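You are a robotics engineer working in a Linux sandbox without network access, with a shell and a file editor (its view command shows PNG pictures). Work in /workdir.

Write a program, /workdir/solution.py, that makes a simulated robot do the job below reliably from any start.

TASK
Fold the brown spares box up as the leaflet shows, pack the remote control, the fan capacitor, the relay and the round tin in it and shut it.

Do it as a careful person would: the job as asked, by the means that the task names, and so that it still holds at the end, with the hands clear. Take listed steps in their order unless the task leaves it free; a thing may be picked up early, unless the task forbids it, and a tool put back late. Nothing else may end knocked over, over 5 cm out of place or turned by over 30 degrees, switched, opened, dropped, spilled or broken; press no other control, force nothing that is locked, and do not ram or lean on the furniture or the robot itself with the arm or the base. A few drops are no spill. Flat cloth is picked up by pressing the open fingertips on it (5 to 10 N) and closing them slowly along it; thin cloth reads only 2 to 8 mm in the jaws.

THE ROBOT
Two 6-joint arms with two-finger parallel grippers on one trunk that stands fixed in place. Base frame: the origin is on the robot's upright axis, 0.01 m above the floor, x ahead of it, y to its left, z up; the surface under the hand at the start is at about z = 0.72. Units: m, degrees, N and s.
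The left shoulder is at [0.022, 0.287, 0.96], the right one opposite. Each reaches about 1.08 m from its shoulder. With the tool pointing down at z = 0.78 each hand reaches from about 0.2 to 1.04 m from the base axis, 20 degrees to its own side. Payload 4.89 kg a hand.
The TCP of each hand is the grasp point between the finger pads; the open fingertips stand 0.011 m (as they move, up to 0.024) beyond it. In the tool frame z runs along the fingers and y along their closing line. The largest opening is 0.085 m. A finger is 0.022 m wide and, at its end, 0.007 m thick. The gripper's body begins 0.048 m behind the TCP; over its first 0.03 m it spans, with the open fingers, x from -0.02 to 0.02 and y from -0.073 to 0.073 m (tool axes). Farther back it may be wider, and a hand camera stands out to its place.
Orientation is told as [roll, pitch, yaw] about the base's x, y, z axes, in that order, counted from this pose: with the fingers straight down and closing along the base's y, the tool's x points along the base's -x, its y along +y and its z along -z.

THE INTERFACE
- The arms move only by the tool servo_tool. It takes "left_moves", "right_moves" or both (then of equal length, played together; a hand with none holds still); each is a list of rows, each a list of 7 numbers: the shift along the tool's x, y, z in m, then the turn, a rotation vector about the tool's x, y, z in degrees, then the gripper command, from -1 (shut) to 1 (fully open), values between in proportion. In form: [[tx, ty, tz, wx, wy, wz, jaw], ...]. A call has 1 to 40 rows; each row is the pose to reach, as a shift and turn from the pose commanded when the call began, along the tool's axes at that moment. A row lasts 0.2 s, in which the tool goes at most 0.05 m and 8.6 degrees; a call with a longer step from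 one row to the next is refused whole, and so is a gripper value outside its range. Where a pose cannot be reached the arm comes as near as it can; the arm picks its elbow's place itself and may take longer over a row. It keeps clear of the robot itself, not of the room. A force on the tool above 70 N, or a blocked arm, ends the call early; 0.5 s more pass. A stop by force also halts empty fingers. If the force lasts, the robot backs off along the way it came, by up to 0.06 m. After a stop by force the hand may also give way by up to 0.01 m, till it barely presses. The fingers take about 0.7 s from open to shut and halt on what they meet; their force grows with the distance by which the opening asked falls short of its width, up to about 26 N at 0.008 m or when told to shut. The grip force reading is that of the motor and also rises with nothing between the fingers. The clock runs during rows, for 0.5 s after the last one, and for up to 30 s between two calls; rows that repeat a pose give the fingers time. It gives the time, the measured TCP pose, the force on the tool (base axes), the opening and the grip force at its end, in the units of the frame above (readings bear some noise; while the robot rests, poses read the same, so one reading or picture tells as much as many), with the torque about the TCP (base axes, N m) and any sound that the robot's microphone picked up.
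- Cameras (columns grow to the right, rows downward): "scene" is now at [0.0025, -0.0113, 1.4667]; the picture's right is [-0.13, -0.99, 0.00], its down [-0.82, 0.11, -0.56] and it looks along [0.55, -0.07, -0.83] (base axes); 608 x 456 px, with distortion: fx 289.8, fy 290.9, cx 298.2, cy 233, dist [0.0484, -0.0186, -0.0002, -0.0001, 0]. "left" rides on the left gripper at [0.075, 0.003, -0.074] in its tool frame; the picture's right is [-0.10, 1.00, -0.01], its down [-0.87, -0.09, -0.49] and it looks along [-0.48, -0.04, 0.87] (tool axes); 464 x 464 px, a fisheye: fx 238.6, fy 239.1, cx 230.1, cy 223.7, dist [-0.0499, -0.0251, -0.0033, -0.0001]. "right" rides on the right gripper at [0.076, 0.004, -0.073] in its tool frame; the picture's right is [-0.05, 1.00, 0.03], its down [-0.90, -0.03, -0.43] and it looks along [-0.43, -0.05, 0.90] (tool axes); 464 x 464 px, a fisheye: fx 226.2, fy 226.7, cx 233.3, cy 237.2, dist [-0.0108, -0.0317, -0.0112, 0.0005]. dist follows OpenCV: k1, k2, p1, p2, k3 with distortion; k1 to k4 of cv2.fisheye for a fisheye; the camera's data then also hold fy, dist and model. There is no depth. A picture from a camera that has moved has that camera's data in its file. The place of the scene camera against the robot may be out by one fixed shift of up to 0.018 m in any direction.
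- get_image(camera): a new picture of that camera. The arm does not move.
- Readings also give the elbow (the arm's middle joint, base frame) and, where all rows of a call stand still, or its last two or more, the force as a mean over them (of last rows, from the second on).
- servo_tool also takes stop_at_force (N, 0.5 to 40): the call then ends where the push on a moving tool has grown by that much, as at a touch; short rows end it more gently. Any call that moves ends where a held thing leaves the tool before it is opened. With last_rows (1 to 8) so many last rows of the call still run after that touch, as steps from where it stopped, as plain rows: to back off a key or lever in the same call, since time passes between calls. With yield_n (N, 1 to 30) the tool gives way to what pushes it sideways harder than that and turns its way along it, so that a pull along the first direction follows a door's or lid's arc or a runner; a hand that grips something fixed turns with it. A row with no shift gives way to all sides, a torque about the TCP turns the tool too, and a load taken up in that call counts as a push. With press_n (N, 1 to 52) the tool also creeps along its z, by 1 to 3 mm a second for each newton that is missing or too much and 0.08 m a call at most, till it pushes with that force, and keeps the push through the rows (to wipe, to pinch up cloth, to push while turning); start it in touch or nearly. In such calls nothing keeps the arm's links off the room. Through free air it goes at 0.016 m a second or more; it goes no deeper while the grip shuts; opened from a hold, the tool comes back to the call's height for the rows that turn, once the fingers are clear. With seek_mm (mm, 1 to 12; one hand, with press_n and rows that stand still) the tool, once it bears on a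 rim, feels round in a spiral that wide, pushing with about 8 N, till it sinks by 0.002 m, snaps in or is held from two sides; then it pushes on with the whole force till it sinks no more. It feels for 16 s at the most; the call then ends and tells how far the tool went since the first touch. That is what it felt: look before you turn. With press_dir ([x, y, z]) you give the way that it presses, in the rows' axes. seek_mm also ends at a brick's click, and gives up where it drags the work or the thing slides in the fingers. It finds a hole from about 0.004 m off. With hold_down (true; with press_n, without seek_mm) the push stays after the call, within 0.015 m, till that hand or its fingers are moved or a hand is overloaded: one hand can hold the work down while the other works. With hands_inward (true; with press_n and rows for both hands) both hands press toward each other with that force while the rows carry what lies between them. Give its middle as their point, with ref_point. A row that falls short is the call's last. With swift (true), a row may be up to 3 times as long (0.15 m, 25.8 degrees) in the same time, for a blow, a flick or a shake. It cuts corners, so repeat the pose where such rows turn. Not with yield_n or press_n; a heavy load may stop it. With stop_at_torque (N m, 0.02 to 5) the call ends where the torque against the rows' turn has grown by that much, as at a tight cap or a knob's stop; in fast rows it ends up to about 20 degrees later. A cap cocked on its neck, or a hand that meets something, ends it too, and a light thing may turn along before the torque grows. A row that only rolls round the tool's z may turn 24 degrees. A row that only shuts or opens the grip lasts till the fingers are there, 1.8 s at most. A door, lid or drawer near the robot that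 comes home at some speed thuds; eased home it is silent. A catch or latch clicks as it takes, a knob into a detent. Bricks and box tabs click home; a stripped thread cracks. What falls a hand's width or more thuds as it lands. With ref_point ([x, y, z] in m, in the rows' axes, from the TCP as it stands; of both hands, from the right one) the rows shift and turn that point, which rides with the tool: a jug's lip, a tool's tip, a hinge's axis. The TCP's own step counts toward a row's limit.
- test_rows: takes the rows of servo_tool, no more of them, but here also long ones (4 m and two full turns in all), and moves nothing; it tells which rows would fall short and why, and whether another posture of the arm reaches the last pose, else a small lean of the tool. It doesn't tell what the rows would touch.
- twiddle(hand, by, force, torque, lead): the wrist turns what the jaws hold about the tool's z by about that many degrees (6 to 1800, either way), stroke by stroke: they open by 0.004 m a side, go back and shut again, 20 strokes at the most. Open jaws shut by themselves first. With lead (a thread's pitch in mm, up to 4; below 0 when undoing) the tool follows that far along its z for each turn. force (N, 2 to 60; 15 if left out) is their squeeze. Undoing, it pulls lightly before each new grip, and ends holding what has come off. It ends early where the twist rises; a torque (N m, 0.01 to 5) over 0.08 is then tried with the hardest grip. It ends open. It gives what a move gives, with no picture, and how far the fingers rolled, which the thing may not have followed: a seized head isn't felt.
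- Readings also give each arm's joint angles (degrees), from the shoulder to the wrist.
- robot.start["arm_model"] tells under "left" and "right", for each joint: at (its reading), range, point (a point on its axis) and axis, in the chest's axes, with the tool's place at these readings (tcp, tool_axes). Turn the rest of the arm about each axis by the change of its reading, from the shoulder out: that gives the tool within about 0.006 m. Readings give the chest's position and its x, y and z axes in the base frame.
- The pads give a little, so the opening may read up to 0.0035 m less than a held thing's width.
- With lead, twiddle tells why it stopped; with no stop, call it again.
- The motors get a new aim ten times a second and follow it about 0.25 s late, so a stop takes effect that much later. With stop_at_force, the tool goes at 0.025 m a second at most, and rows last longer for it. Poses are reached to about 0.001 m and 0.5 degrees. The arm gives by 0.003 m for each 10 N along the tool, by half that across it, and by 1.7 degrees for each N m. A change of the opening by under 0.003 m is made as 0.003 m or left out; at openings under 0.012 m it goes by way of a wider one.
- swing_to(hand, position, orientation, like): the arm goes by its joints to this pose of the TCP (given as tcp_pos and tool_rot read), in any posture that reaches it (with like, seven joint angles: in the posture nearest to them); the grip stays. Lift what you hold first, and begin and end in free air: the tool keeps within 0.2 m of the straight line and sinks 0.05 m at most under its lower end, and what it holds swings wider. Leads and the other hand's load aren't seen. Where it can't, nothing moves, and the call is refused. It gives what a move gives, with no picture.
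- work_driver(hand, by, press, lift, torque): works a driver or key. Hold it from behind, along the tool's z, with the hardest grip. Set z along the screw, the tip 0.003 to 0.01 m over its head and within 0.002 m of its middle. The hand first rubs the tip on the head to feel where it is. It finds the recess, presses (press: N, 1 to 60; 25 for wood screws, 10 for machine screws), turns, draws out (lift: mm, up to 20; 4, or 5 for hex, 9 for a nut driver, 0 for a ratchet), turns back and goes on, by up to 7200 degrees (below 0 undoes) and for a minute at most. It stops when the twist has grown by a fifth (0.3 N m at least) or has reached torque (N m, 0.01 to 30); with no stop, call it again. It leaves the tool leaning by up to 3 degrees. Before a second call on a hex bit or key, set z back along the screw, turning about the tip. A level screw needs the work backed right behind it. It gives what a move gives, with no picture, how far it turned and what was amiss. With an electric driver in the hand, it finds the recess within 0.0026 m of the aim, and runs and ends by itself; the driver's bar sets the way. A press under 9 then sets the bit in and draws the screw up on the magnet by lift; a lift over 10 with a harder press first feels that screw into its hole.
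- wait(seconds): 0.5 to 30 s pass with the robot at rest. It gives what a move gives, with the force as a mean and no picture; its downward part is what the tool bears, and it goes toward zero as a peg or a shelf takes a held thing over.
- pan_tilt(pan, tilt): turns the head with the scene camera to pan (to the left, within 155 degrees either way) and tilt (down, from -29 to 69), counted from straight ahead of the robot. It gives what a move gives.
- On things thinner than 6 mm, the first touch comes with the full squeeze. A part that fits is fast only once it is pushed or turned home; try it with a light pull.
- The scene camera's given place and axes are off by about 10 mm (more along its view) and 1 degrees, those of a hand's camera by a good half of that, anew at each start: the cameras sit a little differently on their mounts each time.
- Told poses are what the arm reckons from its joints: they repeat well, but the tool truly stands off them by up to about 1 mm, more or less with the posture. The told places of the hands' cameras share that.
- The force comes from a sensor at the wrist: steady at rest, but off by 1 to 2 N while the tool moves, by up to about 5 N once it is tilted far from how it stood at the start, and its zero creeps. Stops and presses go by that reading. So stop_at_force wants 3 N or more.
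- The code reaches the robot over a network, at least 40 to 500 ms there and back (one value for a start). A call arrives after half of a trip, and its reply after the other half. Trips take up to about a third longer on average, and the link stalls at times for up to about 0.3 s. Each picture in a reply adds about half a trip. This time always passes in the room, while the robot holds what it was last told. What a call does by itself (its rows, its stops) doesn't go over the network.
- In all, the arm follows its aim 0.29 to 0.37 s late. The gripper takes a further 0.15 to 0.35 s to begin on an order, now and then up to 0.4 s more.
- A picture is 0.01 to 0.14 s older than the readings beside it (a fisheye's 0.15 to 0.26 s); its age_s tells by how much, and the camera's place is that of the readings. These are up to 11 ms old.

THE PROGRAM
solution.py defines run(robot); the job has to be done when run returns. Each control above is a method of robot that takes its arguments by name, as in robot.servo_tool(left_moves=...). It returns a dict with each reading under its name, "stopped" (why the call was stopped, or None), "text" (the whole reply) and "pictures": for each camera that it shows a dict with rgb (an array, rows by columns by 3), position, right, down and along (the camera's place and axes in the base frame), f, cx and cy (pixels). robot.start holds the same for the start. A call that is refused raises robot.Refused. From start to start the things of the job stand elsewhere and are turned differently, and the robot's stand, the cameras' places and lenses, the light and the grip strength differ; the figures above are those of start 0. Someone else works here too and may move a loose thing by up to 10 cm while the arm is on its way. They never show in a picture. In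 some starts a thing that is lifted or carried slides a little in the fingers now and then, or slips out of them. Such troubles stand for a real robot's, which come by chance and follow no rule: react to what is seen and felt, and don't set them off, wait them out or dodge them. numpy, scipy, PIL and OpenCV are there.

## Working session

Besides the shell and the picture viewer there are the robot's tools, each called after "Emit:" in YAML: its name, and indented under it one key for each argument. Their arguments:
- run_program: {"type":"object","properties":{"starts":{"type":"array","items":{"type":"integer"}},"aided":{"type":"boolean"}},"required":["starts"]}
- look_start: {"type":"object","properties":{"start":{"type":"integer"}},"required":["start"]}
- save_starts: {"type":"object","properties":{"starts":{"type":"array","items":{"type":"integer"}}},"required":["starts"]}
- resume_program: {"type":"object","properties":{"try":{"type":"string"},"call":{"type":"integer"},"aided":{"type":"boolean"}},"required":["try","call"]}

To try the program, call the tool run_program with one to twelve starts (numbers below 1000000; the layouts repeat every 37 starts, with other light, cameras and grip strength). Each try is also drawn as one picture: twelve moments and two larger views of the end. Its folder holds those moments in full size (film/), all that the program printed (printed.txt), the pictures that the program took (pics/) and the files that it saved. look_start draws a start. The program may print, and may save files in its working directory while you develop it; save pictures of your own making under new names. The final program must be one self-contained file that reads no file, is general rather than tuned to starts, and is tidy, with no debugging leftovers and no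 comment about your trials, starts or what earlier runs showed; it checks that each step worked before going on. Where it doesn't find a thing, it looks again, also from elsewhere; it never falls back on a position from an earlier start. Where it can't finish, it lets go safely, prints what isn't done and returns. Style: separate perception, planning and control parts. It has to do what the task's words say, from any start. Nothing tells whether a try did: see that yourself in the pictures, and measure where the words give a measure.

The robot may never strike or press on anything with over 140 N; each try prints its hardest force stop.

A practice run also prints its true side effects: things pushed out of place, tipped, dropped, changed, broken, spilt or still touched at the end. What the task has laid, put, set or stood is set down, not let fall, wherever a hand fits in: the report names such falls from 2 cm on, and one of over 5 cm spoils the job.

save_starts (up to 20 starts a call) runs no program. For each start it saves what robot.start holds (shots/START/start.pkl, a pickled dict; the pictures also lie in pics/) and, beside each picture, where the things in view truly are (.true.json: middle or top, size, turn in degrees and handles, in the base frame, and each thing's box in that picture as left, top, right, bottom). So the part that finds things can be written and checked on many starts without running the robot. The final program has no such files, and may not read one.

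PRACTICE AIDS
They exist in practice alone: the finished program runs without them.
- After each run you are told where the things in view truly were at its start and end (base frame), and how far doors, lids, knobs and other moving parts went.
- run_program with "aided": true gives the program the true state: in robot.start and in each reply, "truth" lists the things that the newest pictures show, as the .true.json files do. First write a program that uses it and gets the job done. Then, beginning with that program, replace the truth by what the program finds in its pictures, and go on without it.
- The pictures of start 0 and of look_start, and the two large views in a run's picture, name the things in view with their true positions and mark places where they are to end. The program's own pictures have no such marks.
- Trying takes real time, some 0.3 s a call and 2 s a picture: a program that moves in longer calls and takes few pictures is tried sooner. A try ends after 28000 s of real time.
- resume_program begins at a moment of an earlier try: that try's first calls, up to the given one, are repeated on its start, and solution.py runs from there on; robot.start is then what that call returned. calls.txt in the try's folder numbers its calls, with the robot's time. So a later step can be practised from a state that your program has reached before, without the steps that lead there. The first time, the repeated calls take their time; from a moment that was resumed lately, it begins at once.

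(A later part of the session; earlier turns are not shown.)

```bash
cd /workdir && wc -l src/*.py && cat src/0_model.py src/1_perception.py src/2_items.py
```

```text
  356 src/0_model.py
  302 src/1_perception.py
    8 src/2_items.py
  317 src/3_strokes.py
  228 src/4_planner.py
  111 src/5_control.py
  361 src/6_job.py
 1683 total
"""Folds a mailer box from its flat blank, packs four items into it and shuts it.

Lengths are in millimetres, angles in degrees, forces in newtons. The box frame has its origin on
the table under the middle of the base panel, y toward the lid and z up.
"""
import contextlib
import functools
import itertools
import re
from typing import NamedTuple

import cv2
import numpy as np
from scipy.optimize import least_squares
from scipy.spatial.distance import cdist
from scipy.spatial.transform import Rotation

LEFT, RIGHT = HANDS = ("left", "right")
OTHER = {LEFT: RIGHT, RIGHT: LEFT}
SIGN = {LEFT: -1, RIGHT: 1}
X, Y, Z = np.eye(3)


class Failed(Exception):
    """A move or a step did not go as planned."""


# ======================================================================================
# Models: frames, the robot and the box
# ======================================================================================

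def turn(axis, degrees):
    """The rotation matrix about a unit axis."""
    return cv2.Rodrigues(np.asarray(axis, float) * np.radians(degrees))[0]


def turn_between(R, other):
    """The rotation vector, in the axes of R, that takes R to the other axes."""
    return Rotation.from_matrix(R.T @ other).as_rotvec(degrees=True)


def swing(direction, other):
    """The shortest rotation vector that takes a direction to the other."""
    return unit(np.cross(direction, other)) * np.degrees(np.arccos(np.clip(direction @ other, -1, 1)))


def sin(degrees):
    return np.sin(np.radians(degrees))


def cos(degrees):
    return np.cos(np.radians(degrees))


def unit(vectors):
    return vectors / (np.linalg.norm(vectors, axis=-1, keepdims=True) + 1e-12)


def steps(start, end, size):
    """Evenly spaced values after start, up to and including end."""
    return np.linspace(start, end, int(np.ceil(abs(end - start) / size)) + 1)[1:]


class Pose(NamedTuple):
    """A hand: the place of its TCP, its axes and its opening."""
    p: np.ndarray
    R: np.ndarray
    w: float

    def shifted(self, x=0.0, y=0.0, z=0.0):
        return self._replace(p=self.p + (x, y, z))

    def backed(self, distance):
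        return self._replace(p=self.p - self.R[:, 2] * distance)

    def jaws(self, opening):
        return self._replace(w=opening)

    @property
    def tip(self):
        return self.p + self.R[:, 2] * finger_length(self.w)


class Frame(NamedTuple):
    """A rigid transform."""
    o: np.ndarray
    R: np.ndarray

    @staticmethod
    def about(point, axis, degrees):
        R = turn(axis, degrees)
        return Frame(point - R @ point, R)

    def __call__(self, thing):
        if isinstance(thing, Pose):
            return Pose(self.o + self.R @ thing.p, self.R @ thing.R, thing.w)
        if isinstance(thing, Frame):
            return Frame(self.o + self.R @ thing.o, self.R @ thing.R)
        return self.o + np.asarray(thing, float) @ self.R.T

    def inverse(self):
        return Frame(-self.R.T @ self.o, self.R.T)


class Block(NamedTuple):
    """A cuboid about the origin of a frame."""
    frame: Frame
    size: np.ndarray

    def grown(self, margin):
        return self._replace(size=self.size + 2 * np.asarray(margin))

    def clearance(self, balls):
        beyond = abs(self.frame.inverse()(balls[:, :3])) - self.size / 2
        return (np.linalg.norm(np.maximum(beyond, 0), axis=1) + np.minimum(beyond.max(1), 0) - balls[:, 3]).min()


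DOWN = np.diag([-1.0, 1.0, -1.0])
SHOULDER = {LEFT: np.array([60.0, 420.0, 960.0]), RIGHT: np.array([60.0, -420.0, 960.0])}
UPPER_ARM, FOREARM, WRIST_OFFSET, WRIST_LINK, TOOL_LENGTH = 425.0, 392.0, 134.0, 100.0, 242.0
FINGER_HALF_WIDTH, FINGER_THICKNESS = 11.0, 7.0
CAMERA_PLACE = np.array([75.0, 0.0, -74.0])
CAMERA_AXIS, CLEAR_SIGHT = unit(np.array([[-0.46, 0.0, 0.89], [-0.3, 0.0, 0.95]]))
MAX_OPENING = 85.0


def axes(yaw=0.0, lean=0.0, toward=0.0):
    """Tool axes: pointing down, yawed, then the wrist leaned toward a compass direction."""
    return turn((-sin(toward), cos(toward), 0), lean) @ turn(Z, yaw) @ DOWN


def finger_length(opening):
    """How far the fingertips stand beyond the TCP."""
    return np.sqrt(57.5 ** 2 - (opening / 2 - 5.5) ** 2) - 33.0


def tip_at(point, R, opening=0.0, spot=(0.0, 0.0)):
    """The pose that puts a spot of the fingertips (tool x, y from their middle) on a point."""
    return Pose(np.asarray(point, float) - R @ (*spot, finger_length(opening)), R, opening)


def ball_row(start, end, radius, count):
    along = np.arange(count)[:, None] / (count - 1)
    return np.hstack([start + along * np.subtract(end, start), np.full((count, 1), radius)])


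def hidden(eye, rays, balls):
    """Which rays from an eye pass through or close by balls, other than those round the eye itself."""
    centres, radii = balls[:, :3] - eye, balls[:, 3] + 7
    distances = np.linalg.norm(centres, axis=1)
    apart = distances > radii + 18
    return (rays @ unit(centres[apart]).T > np.sqrt(1 - (radii / distances)[apart] ** 2)).any(1)


def gap(balls, others):
    return (cdist(balls[:, :3], others[:, :3]) - balls[:, 3:] - others[:, 3]).min()


@functools.lru_cache(maxsize=None)
def hand_balls(opening):
    """Balls (x, y, z, radius; tool frame) along the pads' edges, and round the rest of the hand."""
    tip, y, shut = finger_length(opening), opening / 2, 1 - opening / MAX_OPENING
    pads, links = [], []
    for x in (-1, 1):
        pads += [ball_row((x * 10.5, y + d, tip - 0.5), (x * 10.5, y + d, tip - 37), 0.5, 12) for d in (0.5, 6)]
        links.append(ball_row((x * 13.5, y + 7.7, tip - 44.5), (x * 13.5, 13.2, -77.5), 6, 6))
        links.append(ball_row((x * 7, y + 25.7, tip - 51), (x * 7, 62 - 7 * shut, 24 * shut - 87), 6.5, 5))
    pads, links = (np.vstack(part + [balls * (1, -1, 1, 1) for balls in part]) for part in (pads, links))
    palm, body = ball_row((0, -20, -68), (0, 20, -68), 20, 3), ball_row((0, 0, -100), (0, 0, -270), 40, 7)
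    camera = [(81, -8, -84, 24), (81, 8, -84, 24), (55, 0, -105, 18)]
    return pads, np.vstack([links, palm, body, camera])


def placed(balls, pose):
    return np.hstack([balls[:, :3] @ pose.R.T + pose.p, balls[:, 3:]])


class Arm:
    """An arm's posture for a tool pose in the base frame."""

    def __init__(self, hand, pose):
        side, shoulder, along = -SIGN[hand], SHOULDER[hand], pose.R[:, 2]
        wrist = pose.p - TOOL_LENGTH * along
        self.outward = unit((wrist - shoulder) * (1, 1, 0))
        radius = (wrist - shoulder) @ self.outward
        ahead = turn(Z, side * np.degrees(np.arcsin(min(1, WRIST_OFFSET / radius)))) @ self.outward
        inward = side * np.array([ahead[1], -ahead[0], 0])
        link = unit(side * np.cross(inward, along))
        second = wrist - WRIST_LINK * link
        first = second - WRIST_OFFSET * inward
        span = np.linalg.norm(first - shoulder)
        bend = np.clip((UPPER_ARM ** 2 + span ** 2 - FOREARM ** 2) / (2 * UPPER_ARM * span), -1, 1)
        rise = np.arctan2((first - shoulder)[2], (first - shoulder) @ ahead) + np.arccos(bend)
        elbow = shoulder + UPPER_ARM * (np.cos(rise) * ahead + np.sin(rise) * Z)
        self.roll = side * np.degrees(np.arctan2(-link @ pose.R[:, 1], -link @ pose.R[:, 0]))
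        self.far_slack = UPPER_ARM + FOREARM - span
        self.near_slack = min(span - 200, radius - 275)
        self.pads, hand_rest = (placed(balls, pose) for balls in hand_balls(round(pose.w)))
        self.body = np.vstack([
            hand_rest, ball_row(second - 25 * link, wrist, 42, 4), ball_row(first - 20 * inward, second, 42, 5),
            ball_row(first + 7 * inward, elbow + 7 * inward, 42, 10), ball_row(elbow, elbow + 150 * inward, 62, 3),
            ball_row(elbow + 138 * inward, shoulder + 138 * inward, 58, 8)])
        self.balls = np.vstack([self.pads, self.body])


class Panel(NamedTuple):
    """A panel of the flat blank; a positive angle about its crease folds it inward."""
    parent: str
    crease: tuple
    axis: tuple
    outline: np.ndarray


def outline(corners, x=1, y=1):
    """An outline, mirrored as asked and still counter-clockwise."""
    return np.array(corners, float)[::x * y] * (x, y)


def strip(half_width, start, end):
    return outline([(-half_width, start), (half_width, start), (half_width, end), (-half_width, end)])


CARD = 3.0
HALF_WIDTH, HALF_DEPTH, WALL = 96.5, 71.5, 53.1
SIDE_END, FRONT_END, LID_START, LID_END, WING_START, INNER_START = 68.1, 182.5, 124.6, 257.9, 92.0, 131.3
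TAB_MIDDLE, TAB_HALF_WIDTH = 53.0, 22.0
SIDE = [(HALF_WIDTH, -SIDE_END), (149.7, -SIDE_END), (149.7, SIDE_END), (HALF_WIDTH, SIDE_END)]
EAR = [(98.9, SIDE_END), (148.7, SIDE_END), (148.7, 108), (138.7, 127), (98.9, 127)]
WING = [(WING_START, 130), (110, 134), (120, 143), (130, 160), (136.5, 182), (136.5, 232), (WING_START, 251)]
FLAP = [(-86.5, LID_END), (86.5, LID_END), (74.5, 302), (-74.5, 302)]
PANELS = {
    "base": Panel("", (0, 0), (0, 0), strip(HALF_WIDTH, -HALF_DEPTH, HALF_DEPTH)),
    "left_side": Panel("base", (-HALF_WIDTH, 0), (0, 1), outline(SIDE, -1)),
    "right_side": Panel("base", (HALF_WIDTH, 0), (0, -1), outline(SIDE)),
    "left_front_ear": Panel("left_side", (0, -SIDE_END), (-1, 0), outline(EAR, -1, -1)),
    "right_front_ear": Panel("right_side", (0, -SIDE_END), (-1, 0), outline(EAR, 1, -1)),
    "front_wall": Panel("base", (0, -HALF_DEPTH), (-1, 0), strip(98, -LID_START, -HALF_DEPTH)),
    "wall_top": Panel("front_wall", (0, -LID_START), (-1, 0), strip(94, -INNER_START, -LID_START)),
    "inner_wall": Panel("wall_top", (0, -INNER_START), (-1, 0), strip(94, -FRONT_END, -INNER_START)),
    "left_back_ear": Panel("left_side", (0, SIDE_END), (1, 0), outline(EAR, -1)),
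    "right_back_ear": Panel("right_side", (0, SIDE_END), (1, 0), outline(EAR)),
    "back_wall": Panel("base", (0, HALF_DEPTH), (1, 0), strip(98, HALF_DEPTH, LID_START)),
    "lid": Panel("back_wall", (0, LID_START), (1, 0), strip(WING_START, LID_START, LID_END)),
    "left_wing": Panel("lid", (-WING_START, 0), (0, 1), outline(WING, -1)),
    "right_wing": Panel("lid", (WING_START, 0), (0, -1), outline(WING)),
    "flap": Panel("lid", (0, LID_END), (1, 0), outline(FLAP)),
}


def edge_lines(corners):
    """The lines (a, b, c) of an outline's edges, a x + b y + c > 0 outside, repeated to one count."""
    normals = unit((np.roll(corners, -1, 0) - corners)[:, ::-1] * (1, -1))
    return np.resize(np.c_[normals, -(normals * corners).sum(1)], (len(WING), 3))


def edge_samples():
    """Points along all edges of the flat blank: their panels' numbers, their places and outward directions."""
    rows = []
    for number, (name, panel) in enumerate(PANELS.items()):
        for start, end, line in zip(panel.outline, np.roll(panel.outline, -1, 0), EDGE_LINES[name]):
            count = int(np.linalg.norm(end - start) / 7)
            rows += [(number, *(start + (end - start) * (i + 0.5) / count), CARD / 2, *line[:2], 0)
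                     for i in range(count)]
    rows = np.array(rows)
    rows = rows[(rows[:, 2] > 1 - FRONT_END) | (abs(abs(rows[:, 1]) - TAB_MIDDLE) > TAB_HALF_WIDTH)]
    return rows[:, 0].astype(int), rows[:, 1:4], rows[:, 4:]


EDGE_LINES = {name: edge_lines(panel.outline) for name, panel in PANELS.items()}
EDGE_PANELS, EDGE_POINTS, EDGE_OUTWARD = edge_samples()


def edges_beyond(crease):
    """The numbers of the edge points that turn with a crease."""
    def turns(name):
        return bool(name) and (name == crease or turns(PANELS[name].parent))

    return np.flatnonzero(np.array([turns(name) for name in PANELS])[EDGE_PANELS])


class Box:
    """The box: its place (x, y, z, yaw) in the base frame, the angle of each crease, and whether its tabs are locked."""

    def __init__(self, **state):
        self.state = {**dict.fromkeys(PANELS, 0.0), **state}

    def __getitem__(self, name):
        return self.state[name]

    def changed(self, **state):
        return Box(**{**self.state, **state})

    @property
    def locked(self):
        return self.state.get("locked", False)

    def frame(self):
        return Frame(np.array([self["x"], self["y"], self["z"]]), turn(Z, self["yaw"]))

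    def panel(self, name):
        """The transform from the flat blank to a folded panel, in the box frame."""
        parent, crease, axis, _ = PANELS[name]
        fold = Frame.about(np.array([*crease, CARD / 2]), (*axis, 0), self[name])
        return self.panel(parent)(fold) if parent else fold

    def panel_frames(self):
        """The origins and axes of all panels in the base frame."""
        frames = [self.frame(self.panel(name)) for name in PANELS]
        return np.array([frame.o for frame in frames]), np.array([frame.R for frame in frames])

    def rim(self, offsets=0.0, edges=slice(None)):
        """Edge points in the base frame, offset along the axes of their panels."""
        origins, rotations = (part[EDGE_PANELS[edges]] for part in self.panel_frames)
        return origins + np.einsum("nij,nj->ni", rotations, EDGE_POINTS[edges] + offsets)

    def planes(self):
        """Normals and offsets of the planes round each panel: its edges, then its two faces."""
        origins, rotations = self.panel_frames
        faces = [(0, 0, 1, -CARD), (0, 0, -1, 0)]
        flat = np.array([np.vstack([np.insert(lines, 2, 0, 1), faces]) for lines in EDGE_LINES.values()])
        normals = flat[..., :3] @ rotations.transpose(0, 2, 1)
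        return normals, flat[..., 3] - (normals * origins[:, None]).sum(-1)

    def clearance(self, balls):
        """The least distance from some balls to the card."""
        normals, offsets = self.planes
        outside = np.maximum(normals @ balls[:, :3].T + offsets[..., None], 0)
        return (np.hypot(outside[:, :-2].max(1), outside[:, -2:].max(1)) - balls[:, 3]).min()

    def depth(self, origin, rays):
        """How far each ray goes until it meets the card."""
        normals, offsets = self.planes
        slopes = normals @ rays.T + 1e-9
        crossings = -(normals @ origin + offsets)[..., None] / slopes
        enter = np.where(slopes < 0, crossings, 0).max(1)
        leave = np.where(slopes > 0, crossings, np.inf).min(1)
        return np.where(enter < leave, enter, np.inf).min(0)


class Kind(NamedTuple):
    """What an item is like: its usual size, how far pins stand off along its y, and its place in the box."""
    size: tuple
    pins: float
    slot: tuple
    round: bool = False


ITEMS = {
    "remote control": Kind((38.5, 117, 18), 0, (0, 38)),
    "fan capacitor": Kind((47.5, 35, 20), 8, (-55, -23)),
    "relay": Kind((34, 29, 21), 8, (2, -23)),
    "round tin": Kind((40, 40, 19), 0, (56, -23), True),
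}


# ======================================================================================
# Perception
< truncated lines 370-377 >
...d put back that overexposed card has lost."""
    red, green, blue = np.moveaxis(rgb, -1, 0)
    clipped = np.clip((red / max(np.percentile(red, 99), 205) - 0.96) / 0.025, 0, 1)
    return np.dstack([red + clipped * np.maximum(1.17 * green - red, 0), green, blue]).astype(np.float32)


class View:
    """A picture and its camera; mount is a correction (shift, turn) in the camera's own axes."""

    def __init__(self, picture, robot_balls, mount=np.zeros(6)):
        self.picture, self.mount = picture, mount
        self.told = Frame(np.array(picture["position"]) * 1000,
                          np.column_stack([unit(np.array(picture[k])) for k in ("right", "down", "along")]))
        self.rgb = unclipped(cv2.GaussianBlur(np.asarray(picture["rgb"], np.float32), (0, 0), 0.7)) + 4
        self.focal = np.array([picture["f"], picture.get("fy", picture["f"])])
        self.centre = np.array([picture["cx"], picture["cy"]])
        self.dist = np.array(picture.get("dist", np.zeros(5)), float)
        self.fisheye = picture.get("model") == "fisheye"
        self.warmth = np.log((self.rgb[..., 0] + 8) / (self.rgb[..., 2] + 8))
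        self.clear = self.clear_pixels(robot_balls)

    @property
    def camera(self):
        return self.told(Frame(self.mount[:3], turn(self.mount[3:], 1)))

    def project(self, points):
        x, y, z = np.moveaxis(self.camera.inverse()(points), -1, 0)
        k, off_axis = self.dist, np.hypot(x, y) + 1e-9
        if self.fisheye:
            angle = np.arctan2(off_axis, z)
            radius = np.where(angle < 1.15, angle * np.polyval([*k[::-1], 1], angle ** 2), 9)
        else:
            slope = off_axis / np.maximum(z, 1)
            radius = np.where(slope < 1.5, slope * np.polyval([k[4], k[1], k[0], 1], slope ** 2), 9)
        return self.centre + self.focal * np.stack([x, y], -1) * (radius / off_axis)[..., None]

    def rays(self, pixels):
        lens = cv2.fisheye if self.fisheye else cv2
        flat = lens.undistortPoints(((pixels - self.centre) / self.focal)[:, None], np.eye(3), self.dist)[:, 0]
        return unit(np.c_[flat, np.ones(len(flat))]) @ self.camera.R.T

    def clear_pixels(self, robot_balls):
        """One where the picture shows the room, zero at its rim and where the robot is in the way."""
        height, width = self.warmth.shape
        pixels = grid((1.5, width), (1.5, height), 0, 4)[..., :2]
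        in_lens = np.linalg.norm((pixels - self.centre) / self.focal, axis=-1) < (0.96 if self.fisheye else 2)
        clear = np.zeros(in_lens.shape, np.float32)
        clear[in_lens] = ~hidden(self.camera.o, self.rays(pixels[in_lens]), robot_balls)
        return cv2.resize(np.pad(clear[1:-1, 1:-1], 1), (width, height))

    def shows(self, pixels):
        return sample(self.clear, pixels.reshape(len(pixels), -1, 2)).reshape(pixels.shape[:-1]) > 0.9

    def values(self, image, points):
        """An image's values at a two-dimensional array of points, and where the picture shows them."""
        pixels = self.project(points)
        return sample(image, pixels), self.shows(pixels)


def sample(image, pixels):
    """An image's values at a two-dimensional array of pixels."""
    return cv2.remap(image, pixels.astype(np.float32), None, cv2.INTER_LINEAR)


def grid(x_range, y_range, z, cell):
    x, y = np.meshgrid(np.arange(*x_range, cell), np.arange(*y_range, cell))
    return np.stack([x, y, np.full(x.shape, z)], -1).astype(float)


def find_blank(view, table):
    """The best match of the flat blank anywhere on the table, with a score of up to one."""
    cell, half = 6.0, 60
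    points = grid((-250, 1500), (-1100, 1400), table + CARD, cell)
    warmth, seen = view.values(cv2.medianBlur(view.warmth, 3), points)
    bright = seen & (view.values(view.rgb[..., 1], points)[0] > 70)
    if bright.sum() < 500:
        return 0.0, None
    card_level = np.sort(warmth[bright])[-min(900, bright.sum() // 4)]
    brown = np.clip((warmth - card_level) / CARD_WARMTH * 4 + 2, -1, 1)
    evidence = np.where(seen, np.where(bright, brown, -1), 0).astype(np.float32)
    best = (0.0, None)
    for yaw in range(-180, 180, 5):
        shape = np.zeros((2 * half + 1,) * 2, np.uint8)
        for panel in PANELS.values():
            cv2.fillConvexPoly(shape, np.int32(np.round(panel.outline @ turn(Z, yaw)[:2, :2].T / cell + half)), 1)
        rim = cv2.dilate(shape, np.ones((9, 9))) - shape
        scores = cv2.matchTemplate(evidence, np.float32(shape / shape.sum() - rim / rim.sum()) / 2, cv2.TM_CCORR)
        _, score, _, (column, row) = cv2.minMaxLoc(scores)
        if score > best[0]:
            x, y, _ = points[row + half, column + half]
            best = (score, Box(x=x, y=y, z=table, yaw=yaw))
    return best


class Contour:
    """The points of the box model that make an edge in a view."""

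    def __init__(self, box, view):
        self.view, self.edges = view, np.arange(len(EDGE_POINTS))
        eye, middles = view.camera.o, box.rim()
        edge_seen, top_seen = (((box.rim(way) - middles) * (eye - middles)).sum(1) > 0 for way in (EDGE_OUTWARD, Z))
        self.corners = np.outer(np.where(edge_seen == top_seen, -CARD / 2, CARD / 2), Z)
        self.pixels, along, within = (view.project(box.rim(offsets)) for offsets in (
            self.corners, self.corners + np.cross(EDGE_OUTWARD, Z), -EDGE_OUTWARD * CARD / 2))
        self.normals = unit(along - self.pixels)[:, ::-1] * (1, -1)
        self.normals *= np.sign((self.normals * (self.pixels - within)).sum(1))[:, None]
        beyond = [box.depth(eye, view.rays(self.pixels + self.normals * out)) for out in (1, 4)]
        self.against_room = np.isinf(np.minimum(*beyond))
        self.keep((beyond[0] > np.linalg.norm(middles - eye, axis=1) + 8) & view.shows(self.pixels))

    def keep(self, chosen):
        for name in ("edges", "corners", "pixels", "normals", "against_room"):
            setattr(self, name, getattr(self, name)[chosen])

    def profiles(self, image, offsets):
        return sample(image, self.pixels[:, None] + self.normals[:, None] * offsets[:, None])

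    def snap(self, reach):
        """Moves the outer contour to where card gives way to something else, within reach pixels."""
        self.keep(self.against_room)
        self.count = len(self.pixels)
        if not self.count:
            return self
        offsets = np.arange(-reach - 3, reach + 3.1, 0.5)
        warmth, rgb = self.profiles(self.view.warmth, offsets), self.profiles(self.view.rgb, offsets)
        neutral = np.median(warmth[:, -3:])
        brown = rgb[..., 0] - np.exp(neutral) * rgb[..., 2]
        drop = np.maximum(brown[:, 5:-7] - brown[:, 7:-5], 0)
        inside, outside = (warmth[:, :-12] - neutral) / CARD_WARMTH, (warmth[:, 12:] - neutral) / CARD_WARMTH
        likely = drop * (inside > 0.25) * (outside < 0.65) * (inside - outside > 0.25)
        offsets = offsets[6:-6]
        peak = offsets[(likely / (1 + (offsets / reach) ** 2)).argmax(1)]
        weights = drop ** 2 * (abs(offsets - peak[:, None]) < 1.6) + 1e-9
        self.pixels = self.pixels + self.normals * (weights @ offsets / weights.sum(1))[:, None]
        self.keep(likely.max(1) > 2)
        return self

    def errors(self, box):
        return ((self.view.project(box.rim(self.corners, self.edges)) - self.pixels) * self.normals).sum(1)


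def fit(box, views, spreads, mounts=(), reaches=(12, 6, 3, 3)):
    """Fits the box's outer contour to pictures.

    spreads names the values that may change, each with its likely error; mounts are camera
    corrections to fit in place. Gives the box and the share of the contour that each view confirms.
    """
    names = list(spreads)
    prior = np.array([box[name] for name in names] + [0.0] * 6 * len(mounts))
    scale = np.array(list(spreads.values()) + [6, 6, 6, 0.7, 0.7, 0.7] * len(mounts), float)
    values = np.concatenate([prior[:len(names)], *mounts])

    def unpack(values):
        for mount, fitted in zip(mounts, values[len(names):].reshape(-1, 6)):
            mount[:] = fitted
        return box.changed(**dict(zip(names, values)))

    def residuals(values, tolerance):
        fitted = unpack(values)
        errors = np.concatenate([contour.errors(fitted) for contour in contours])
        tempered = np.sign(errors) * tolerance * np.sqrt(np.log1p((errors / tolerance) ** 2))
        return np.r_[tempered, (values - prior) / scale]

    for reach in reaches:
        contours = [Contour(unpack(values), view).snap(reach) for view in views]
        values = least_squares(residuals, values, x_scale=scale, args=[reach / 4], max_nfev=12).x
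    fitted = unpack(values)
    return fitted, [(abs(contour.errors(fitted)) < 1.2).sum() / max(contour.count, 25) for contour in contours]


def search_box(box, view):
    """The place near the believed one where the box's outer contour suits a picture best."""
    contour = Contour(box, view)
    contour.keep(contour.against_room)
    if len(contour.pixels) < 10:
        return box
    distances = np.linalg.norm(box.rim()[contour.edges] - view.camera.o, axis=1)[:, None]
    inner, outer = (box.frame.inverse()(view.camera.o + distances * view.rays(contour.pixels + contour.normals * out))
                    for out in (-7, 7))
    middles = box.frame(grid((-120, 121), (-120, 121), 0, 8).reshape(-1, 1, 3))
    matches = []
    for yaw in box["yaw"] + np.arange(-32, 33, 4):
        (card, seen), (room, also_seen) = (view.values(view.warmth, middles + points @ turn(Z, yaw).T)
                                           for points in (inner, outer))
        scores = (np.clip(card - room, -CARD_WARMTH / 2, CARD_WARMTH / 2) * seen * also_seen).sum(1)
        matches.append((scores.max(), yaw, *middles[scores.argmax(), 0, :2]))
    _, yaw, x, y = max(matches)
    return box.changed(x=x, y=y, yaw=yaw)


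def crease_angle(box, view, name):
    """The angle of a crease at which the panels beyond it cover the card in a picture and end at sharp edges."""
    angles, edges = np.arange(-15.0, 120.0, 1.5), edges_beyond(name)
    boxes = [box.changed(**{name: angle}) for angle in angles]
    sweep = np.array([folded.rim(edges=edges) for folded in boxes])
    travel = np.linalg.norm(sweep[-1] - sweep[0], axis=1)
    outermost = np.argsort(-travel)[:np.sum(travel > 0.55 * travel.max())]
    outermost = outermost[::1 + len(outermost) // 25]
    pixels = view.project(sweep[:, outermost]).reshape(-1, 2)
    pixels = pixels[view.shows(pixels)]
    if not len(pixels):
        return 0.0
    rays, brown = view.rays(pixels), brownness(box, view, pixels)
    shades = np.log(view.rgb.mean(2) + 15)

    def score(folded):
        contour = Contour(folded, view)
        contour.keep(np.isin(contour.edges, edges[outermost]))
        covered = brown @ np.isfinite(folded.depth(view.camera.o, rays))
        if not len(contour.pixels):
            return covered
        slopes = abs(np.diff(contour.profiles(shades, np.arange(-1.5, 5, 3))))
        return covered + 4 * np.clip((slopes[:, 0] - slopes[:, 1]) / 0.15, 0, 1).sum()

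    return max(boxes, key=score)[name]


def brownness(box, view, pixels):
    """From -1 where pixels have the colour of the room round the box to 1 where they have the card's."""
    contour = Contour(box, view)
    room = np.median(contour.profiles(view.warmth, np.array([6.0]))[contour.against_room])
    warmth, red = (sample(image, pixels[None])[0] for image in (view.warmth, view.rgb[..., 0]))
    return np.clip((warmth - room) / CARD_WARMTH * 4 - 2, -1, 1) * np.clip(red / 25 - 1, 0, 1)


def locate(box, view, loose, unknown):
    """The box as a picture shows it, or None. Loose creases may be a little off, unknown ones anywhere."""
    place = dict(x=6, y=6, yaw=2)
    for search in (False, True):
        found, _ = fit(search_box(box, view) if search else box, [view], place, reaches=(12, 6))
        for name in unknown:
            found = found.changed(**{name: crease_angle(found, view, name)})
        found, (share,) = fit(found, [view], {**place, **dict.fromkeys(loose, 1.5)}, reaches=(6, 3, 3))
        if share > 0.6:
            return found
    return None


LEAFLET_WIDTH, LEAFLET_HEIGHT, LEAFLET_LEAN, LEAFLET_STAND = 428.0, 304.0, 29.0, 110.0


def find_leaflet(views, box):
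    """The block that holds the leaflet: a bright sheet that leans back on its stand."""
    def rim(inset):
        along, edge = (np.arange(10) - 4.5) / 10, np.full(10, 0.5)
        across, up = np.r_[along, along, edge, -edge], np.r_[edge, -edge, along, along]
        sheet = np.c_[0 * up, across * (LEAFLET_WIDTH - 2 * inset), up * (LEAFLET_HEIGHT - 2 * inset)]
        return sheet + (0, 0, LEAFLET_HEIGHT / 2)

    def scores(feet, R, inset):
        total = 0.0
        for view in views:
            (sheet, seen), (room, also_seen) = (view.values(view.rgb[..., 2], feet + rim(by) @ R.T)
                                                for by in (inset, -inset))
            total = total + (np.clip(np.log((sheet + 8) / (room + 8)), -0.25, 0.25) * seen * also_seen).sum(1)
        return total

    foot, yaw = box.frame((250, 0, 0)), box["yaw"]
    for cell, span, yaw_span in ((15, 300, 70), (4, 20, 6)):
        feet = foot + grid((-span, span + 1), (-span, span + 1), 0, cell).reshape(-1, 1, 3)
        feet = feet[box.frame.inverse()(feet[:, 0])[:, 0] > HALF_WIDTH]
        yaws = yaw + np.arange(-yaw_span, yaw_span + 1, cell / 3)
        table = np.array([scores(feet, turn(Z, yaw) @ turn(Y, LEAFLET_LEAN), cell + 3) for yaw in yaws])
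        yaw, foot = yaws[table.max(1).argmax()], feet[table.max(0).argmax(), 0]
    R = turn(Z, yaw) @ turn(Y, LEAFLET_LEAN)
    size = np.array([LEAFLET_STAND, LEAFLET_WIDTH, LEAFLET_HEIGHT])
    return Block(Frame(foot + R @ (size * (0.5, 0, 0.5)), R), size)


TRAY_HEIGHT, TRAY_FLOOR = 12.0, 4.0


def find_tray(views, box):
    """The block of the blue tray, or None."""
    cell = 3.0
    points = box.frame(grid((-600, 600), (-800, 300), TRAY_HEIGHT * 0.75, cell))
    votes = 0.0
    for view in views:
        warmth, seen = view.values(view.warmth, points)
        lit = seen & (view.values(view.rgb[..., 2], points)[0] > 50)
        if lit.any():
            votes = votes + seen * np.where(lit & (warmth < np.median(warmth[lit]) - 0.2), 1.2, -1.0)
    blue = cv2.morphologyEx(np.uint8(votes > 0), cv2.MORPH_OPEN, np.ones((2, 2)))
    blue = cv2.morphologyEx(blue, cv2.MORPH_CLOSE, np.ones((5, 5)))
    for shape in sorted(cv2.findContours(blue, cv2.RETR_EXTERNAL, cv2.CHAIN_APPROX_SIMPLE)[0],
                        key=cv2.contourArea, reverse=True):
        (column, row), sides, yaw = cv2.minAreaRect(shape)
        if 140 < min(sides) * cell and max(sides) * cell < 300:
            middle = points[round(row), round(column)] - Z * TRAY_HEIGHT / 4
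            return Block(Frame(middle, turn(Z, box["yaw"] + yaw)), np.array([*np.multiply(sides, cell), TRAY_HEIGHT]))
    return None


def find_items(views, names, tray):
    return {}


def confirm_item(view, name, item):
    return None
```

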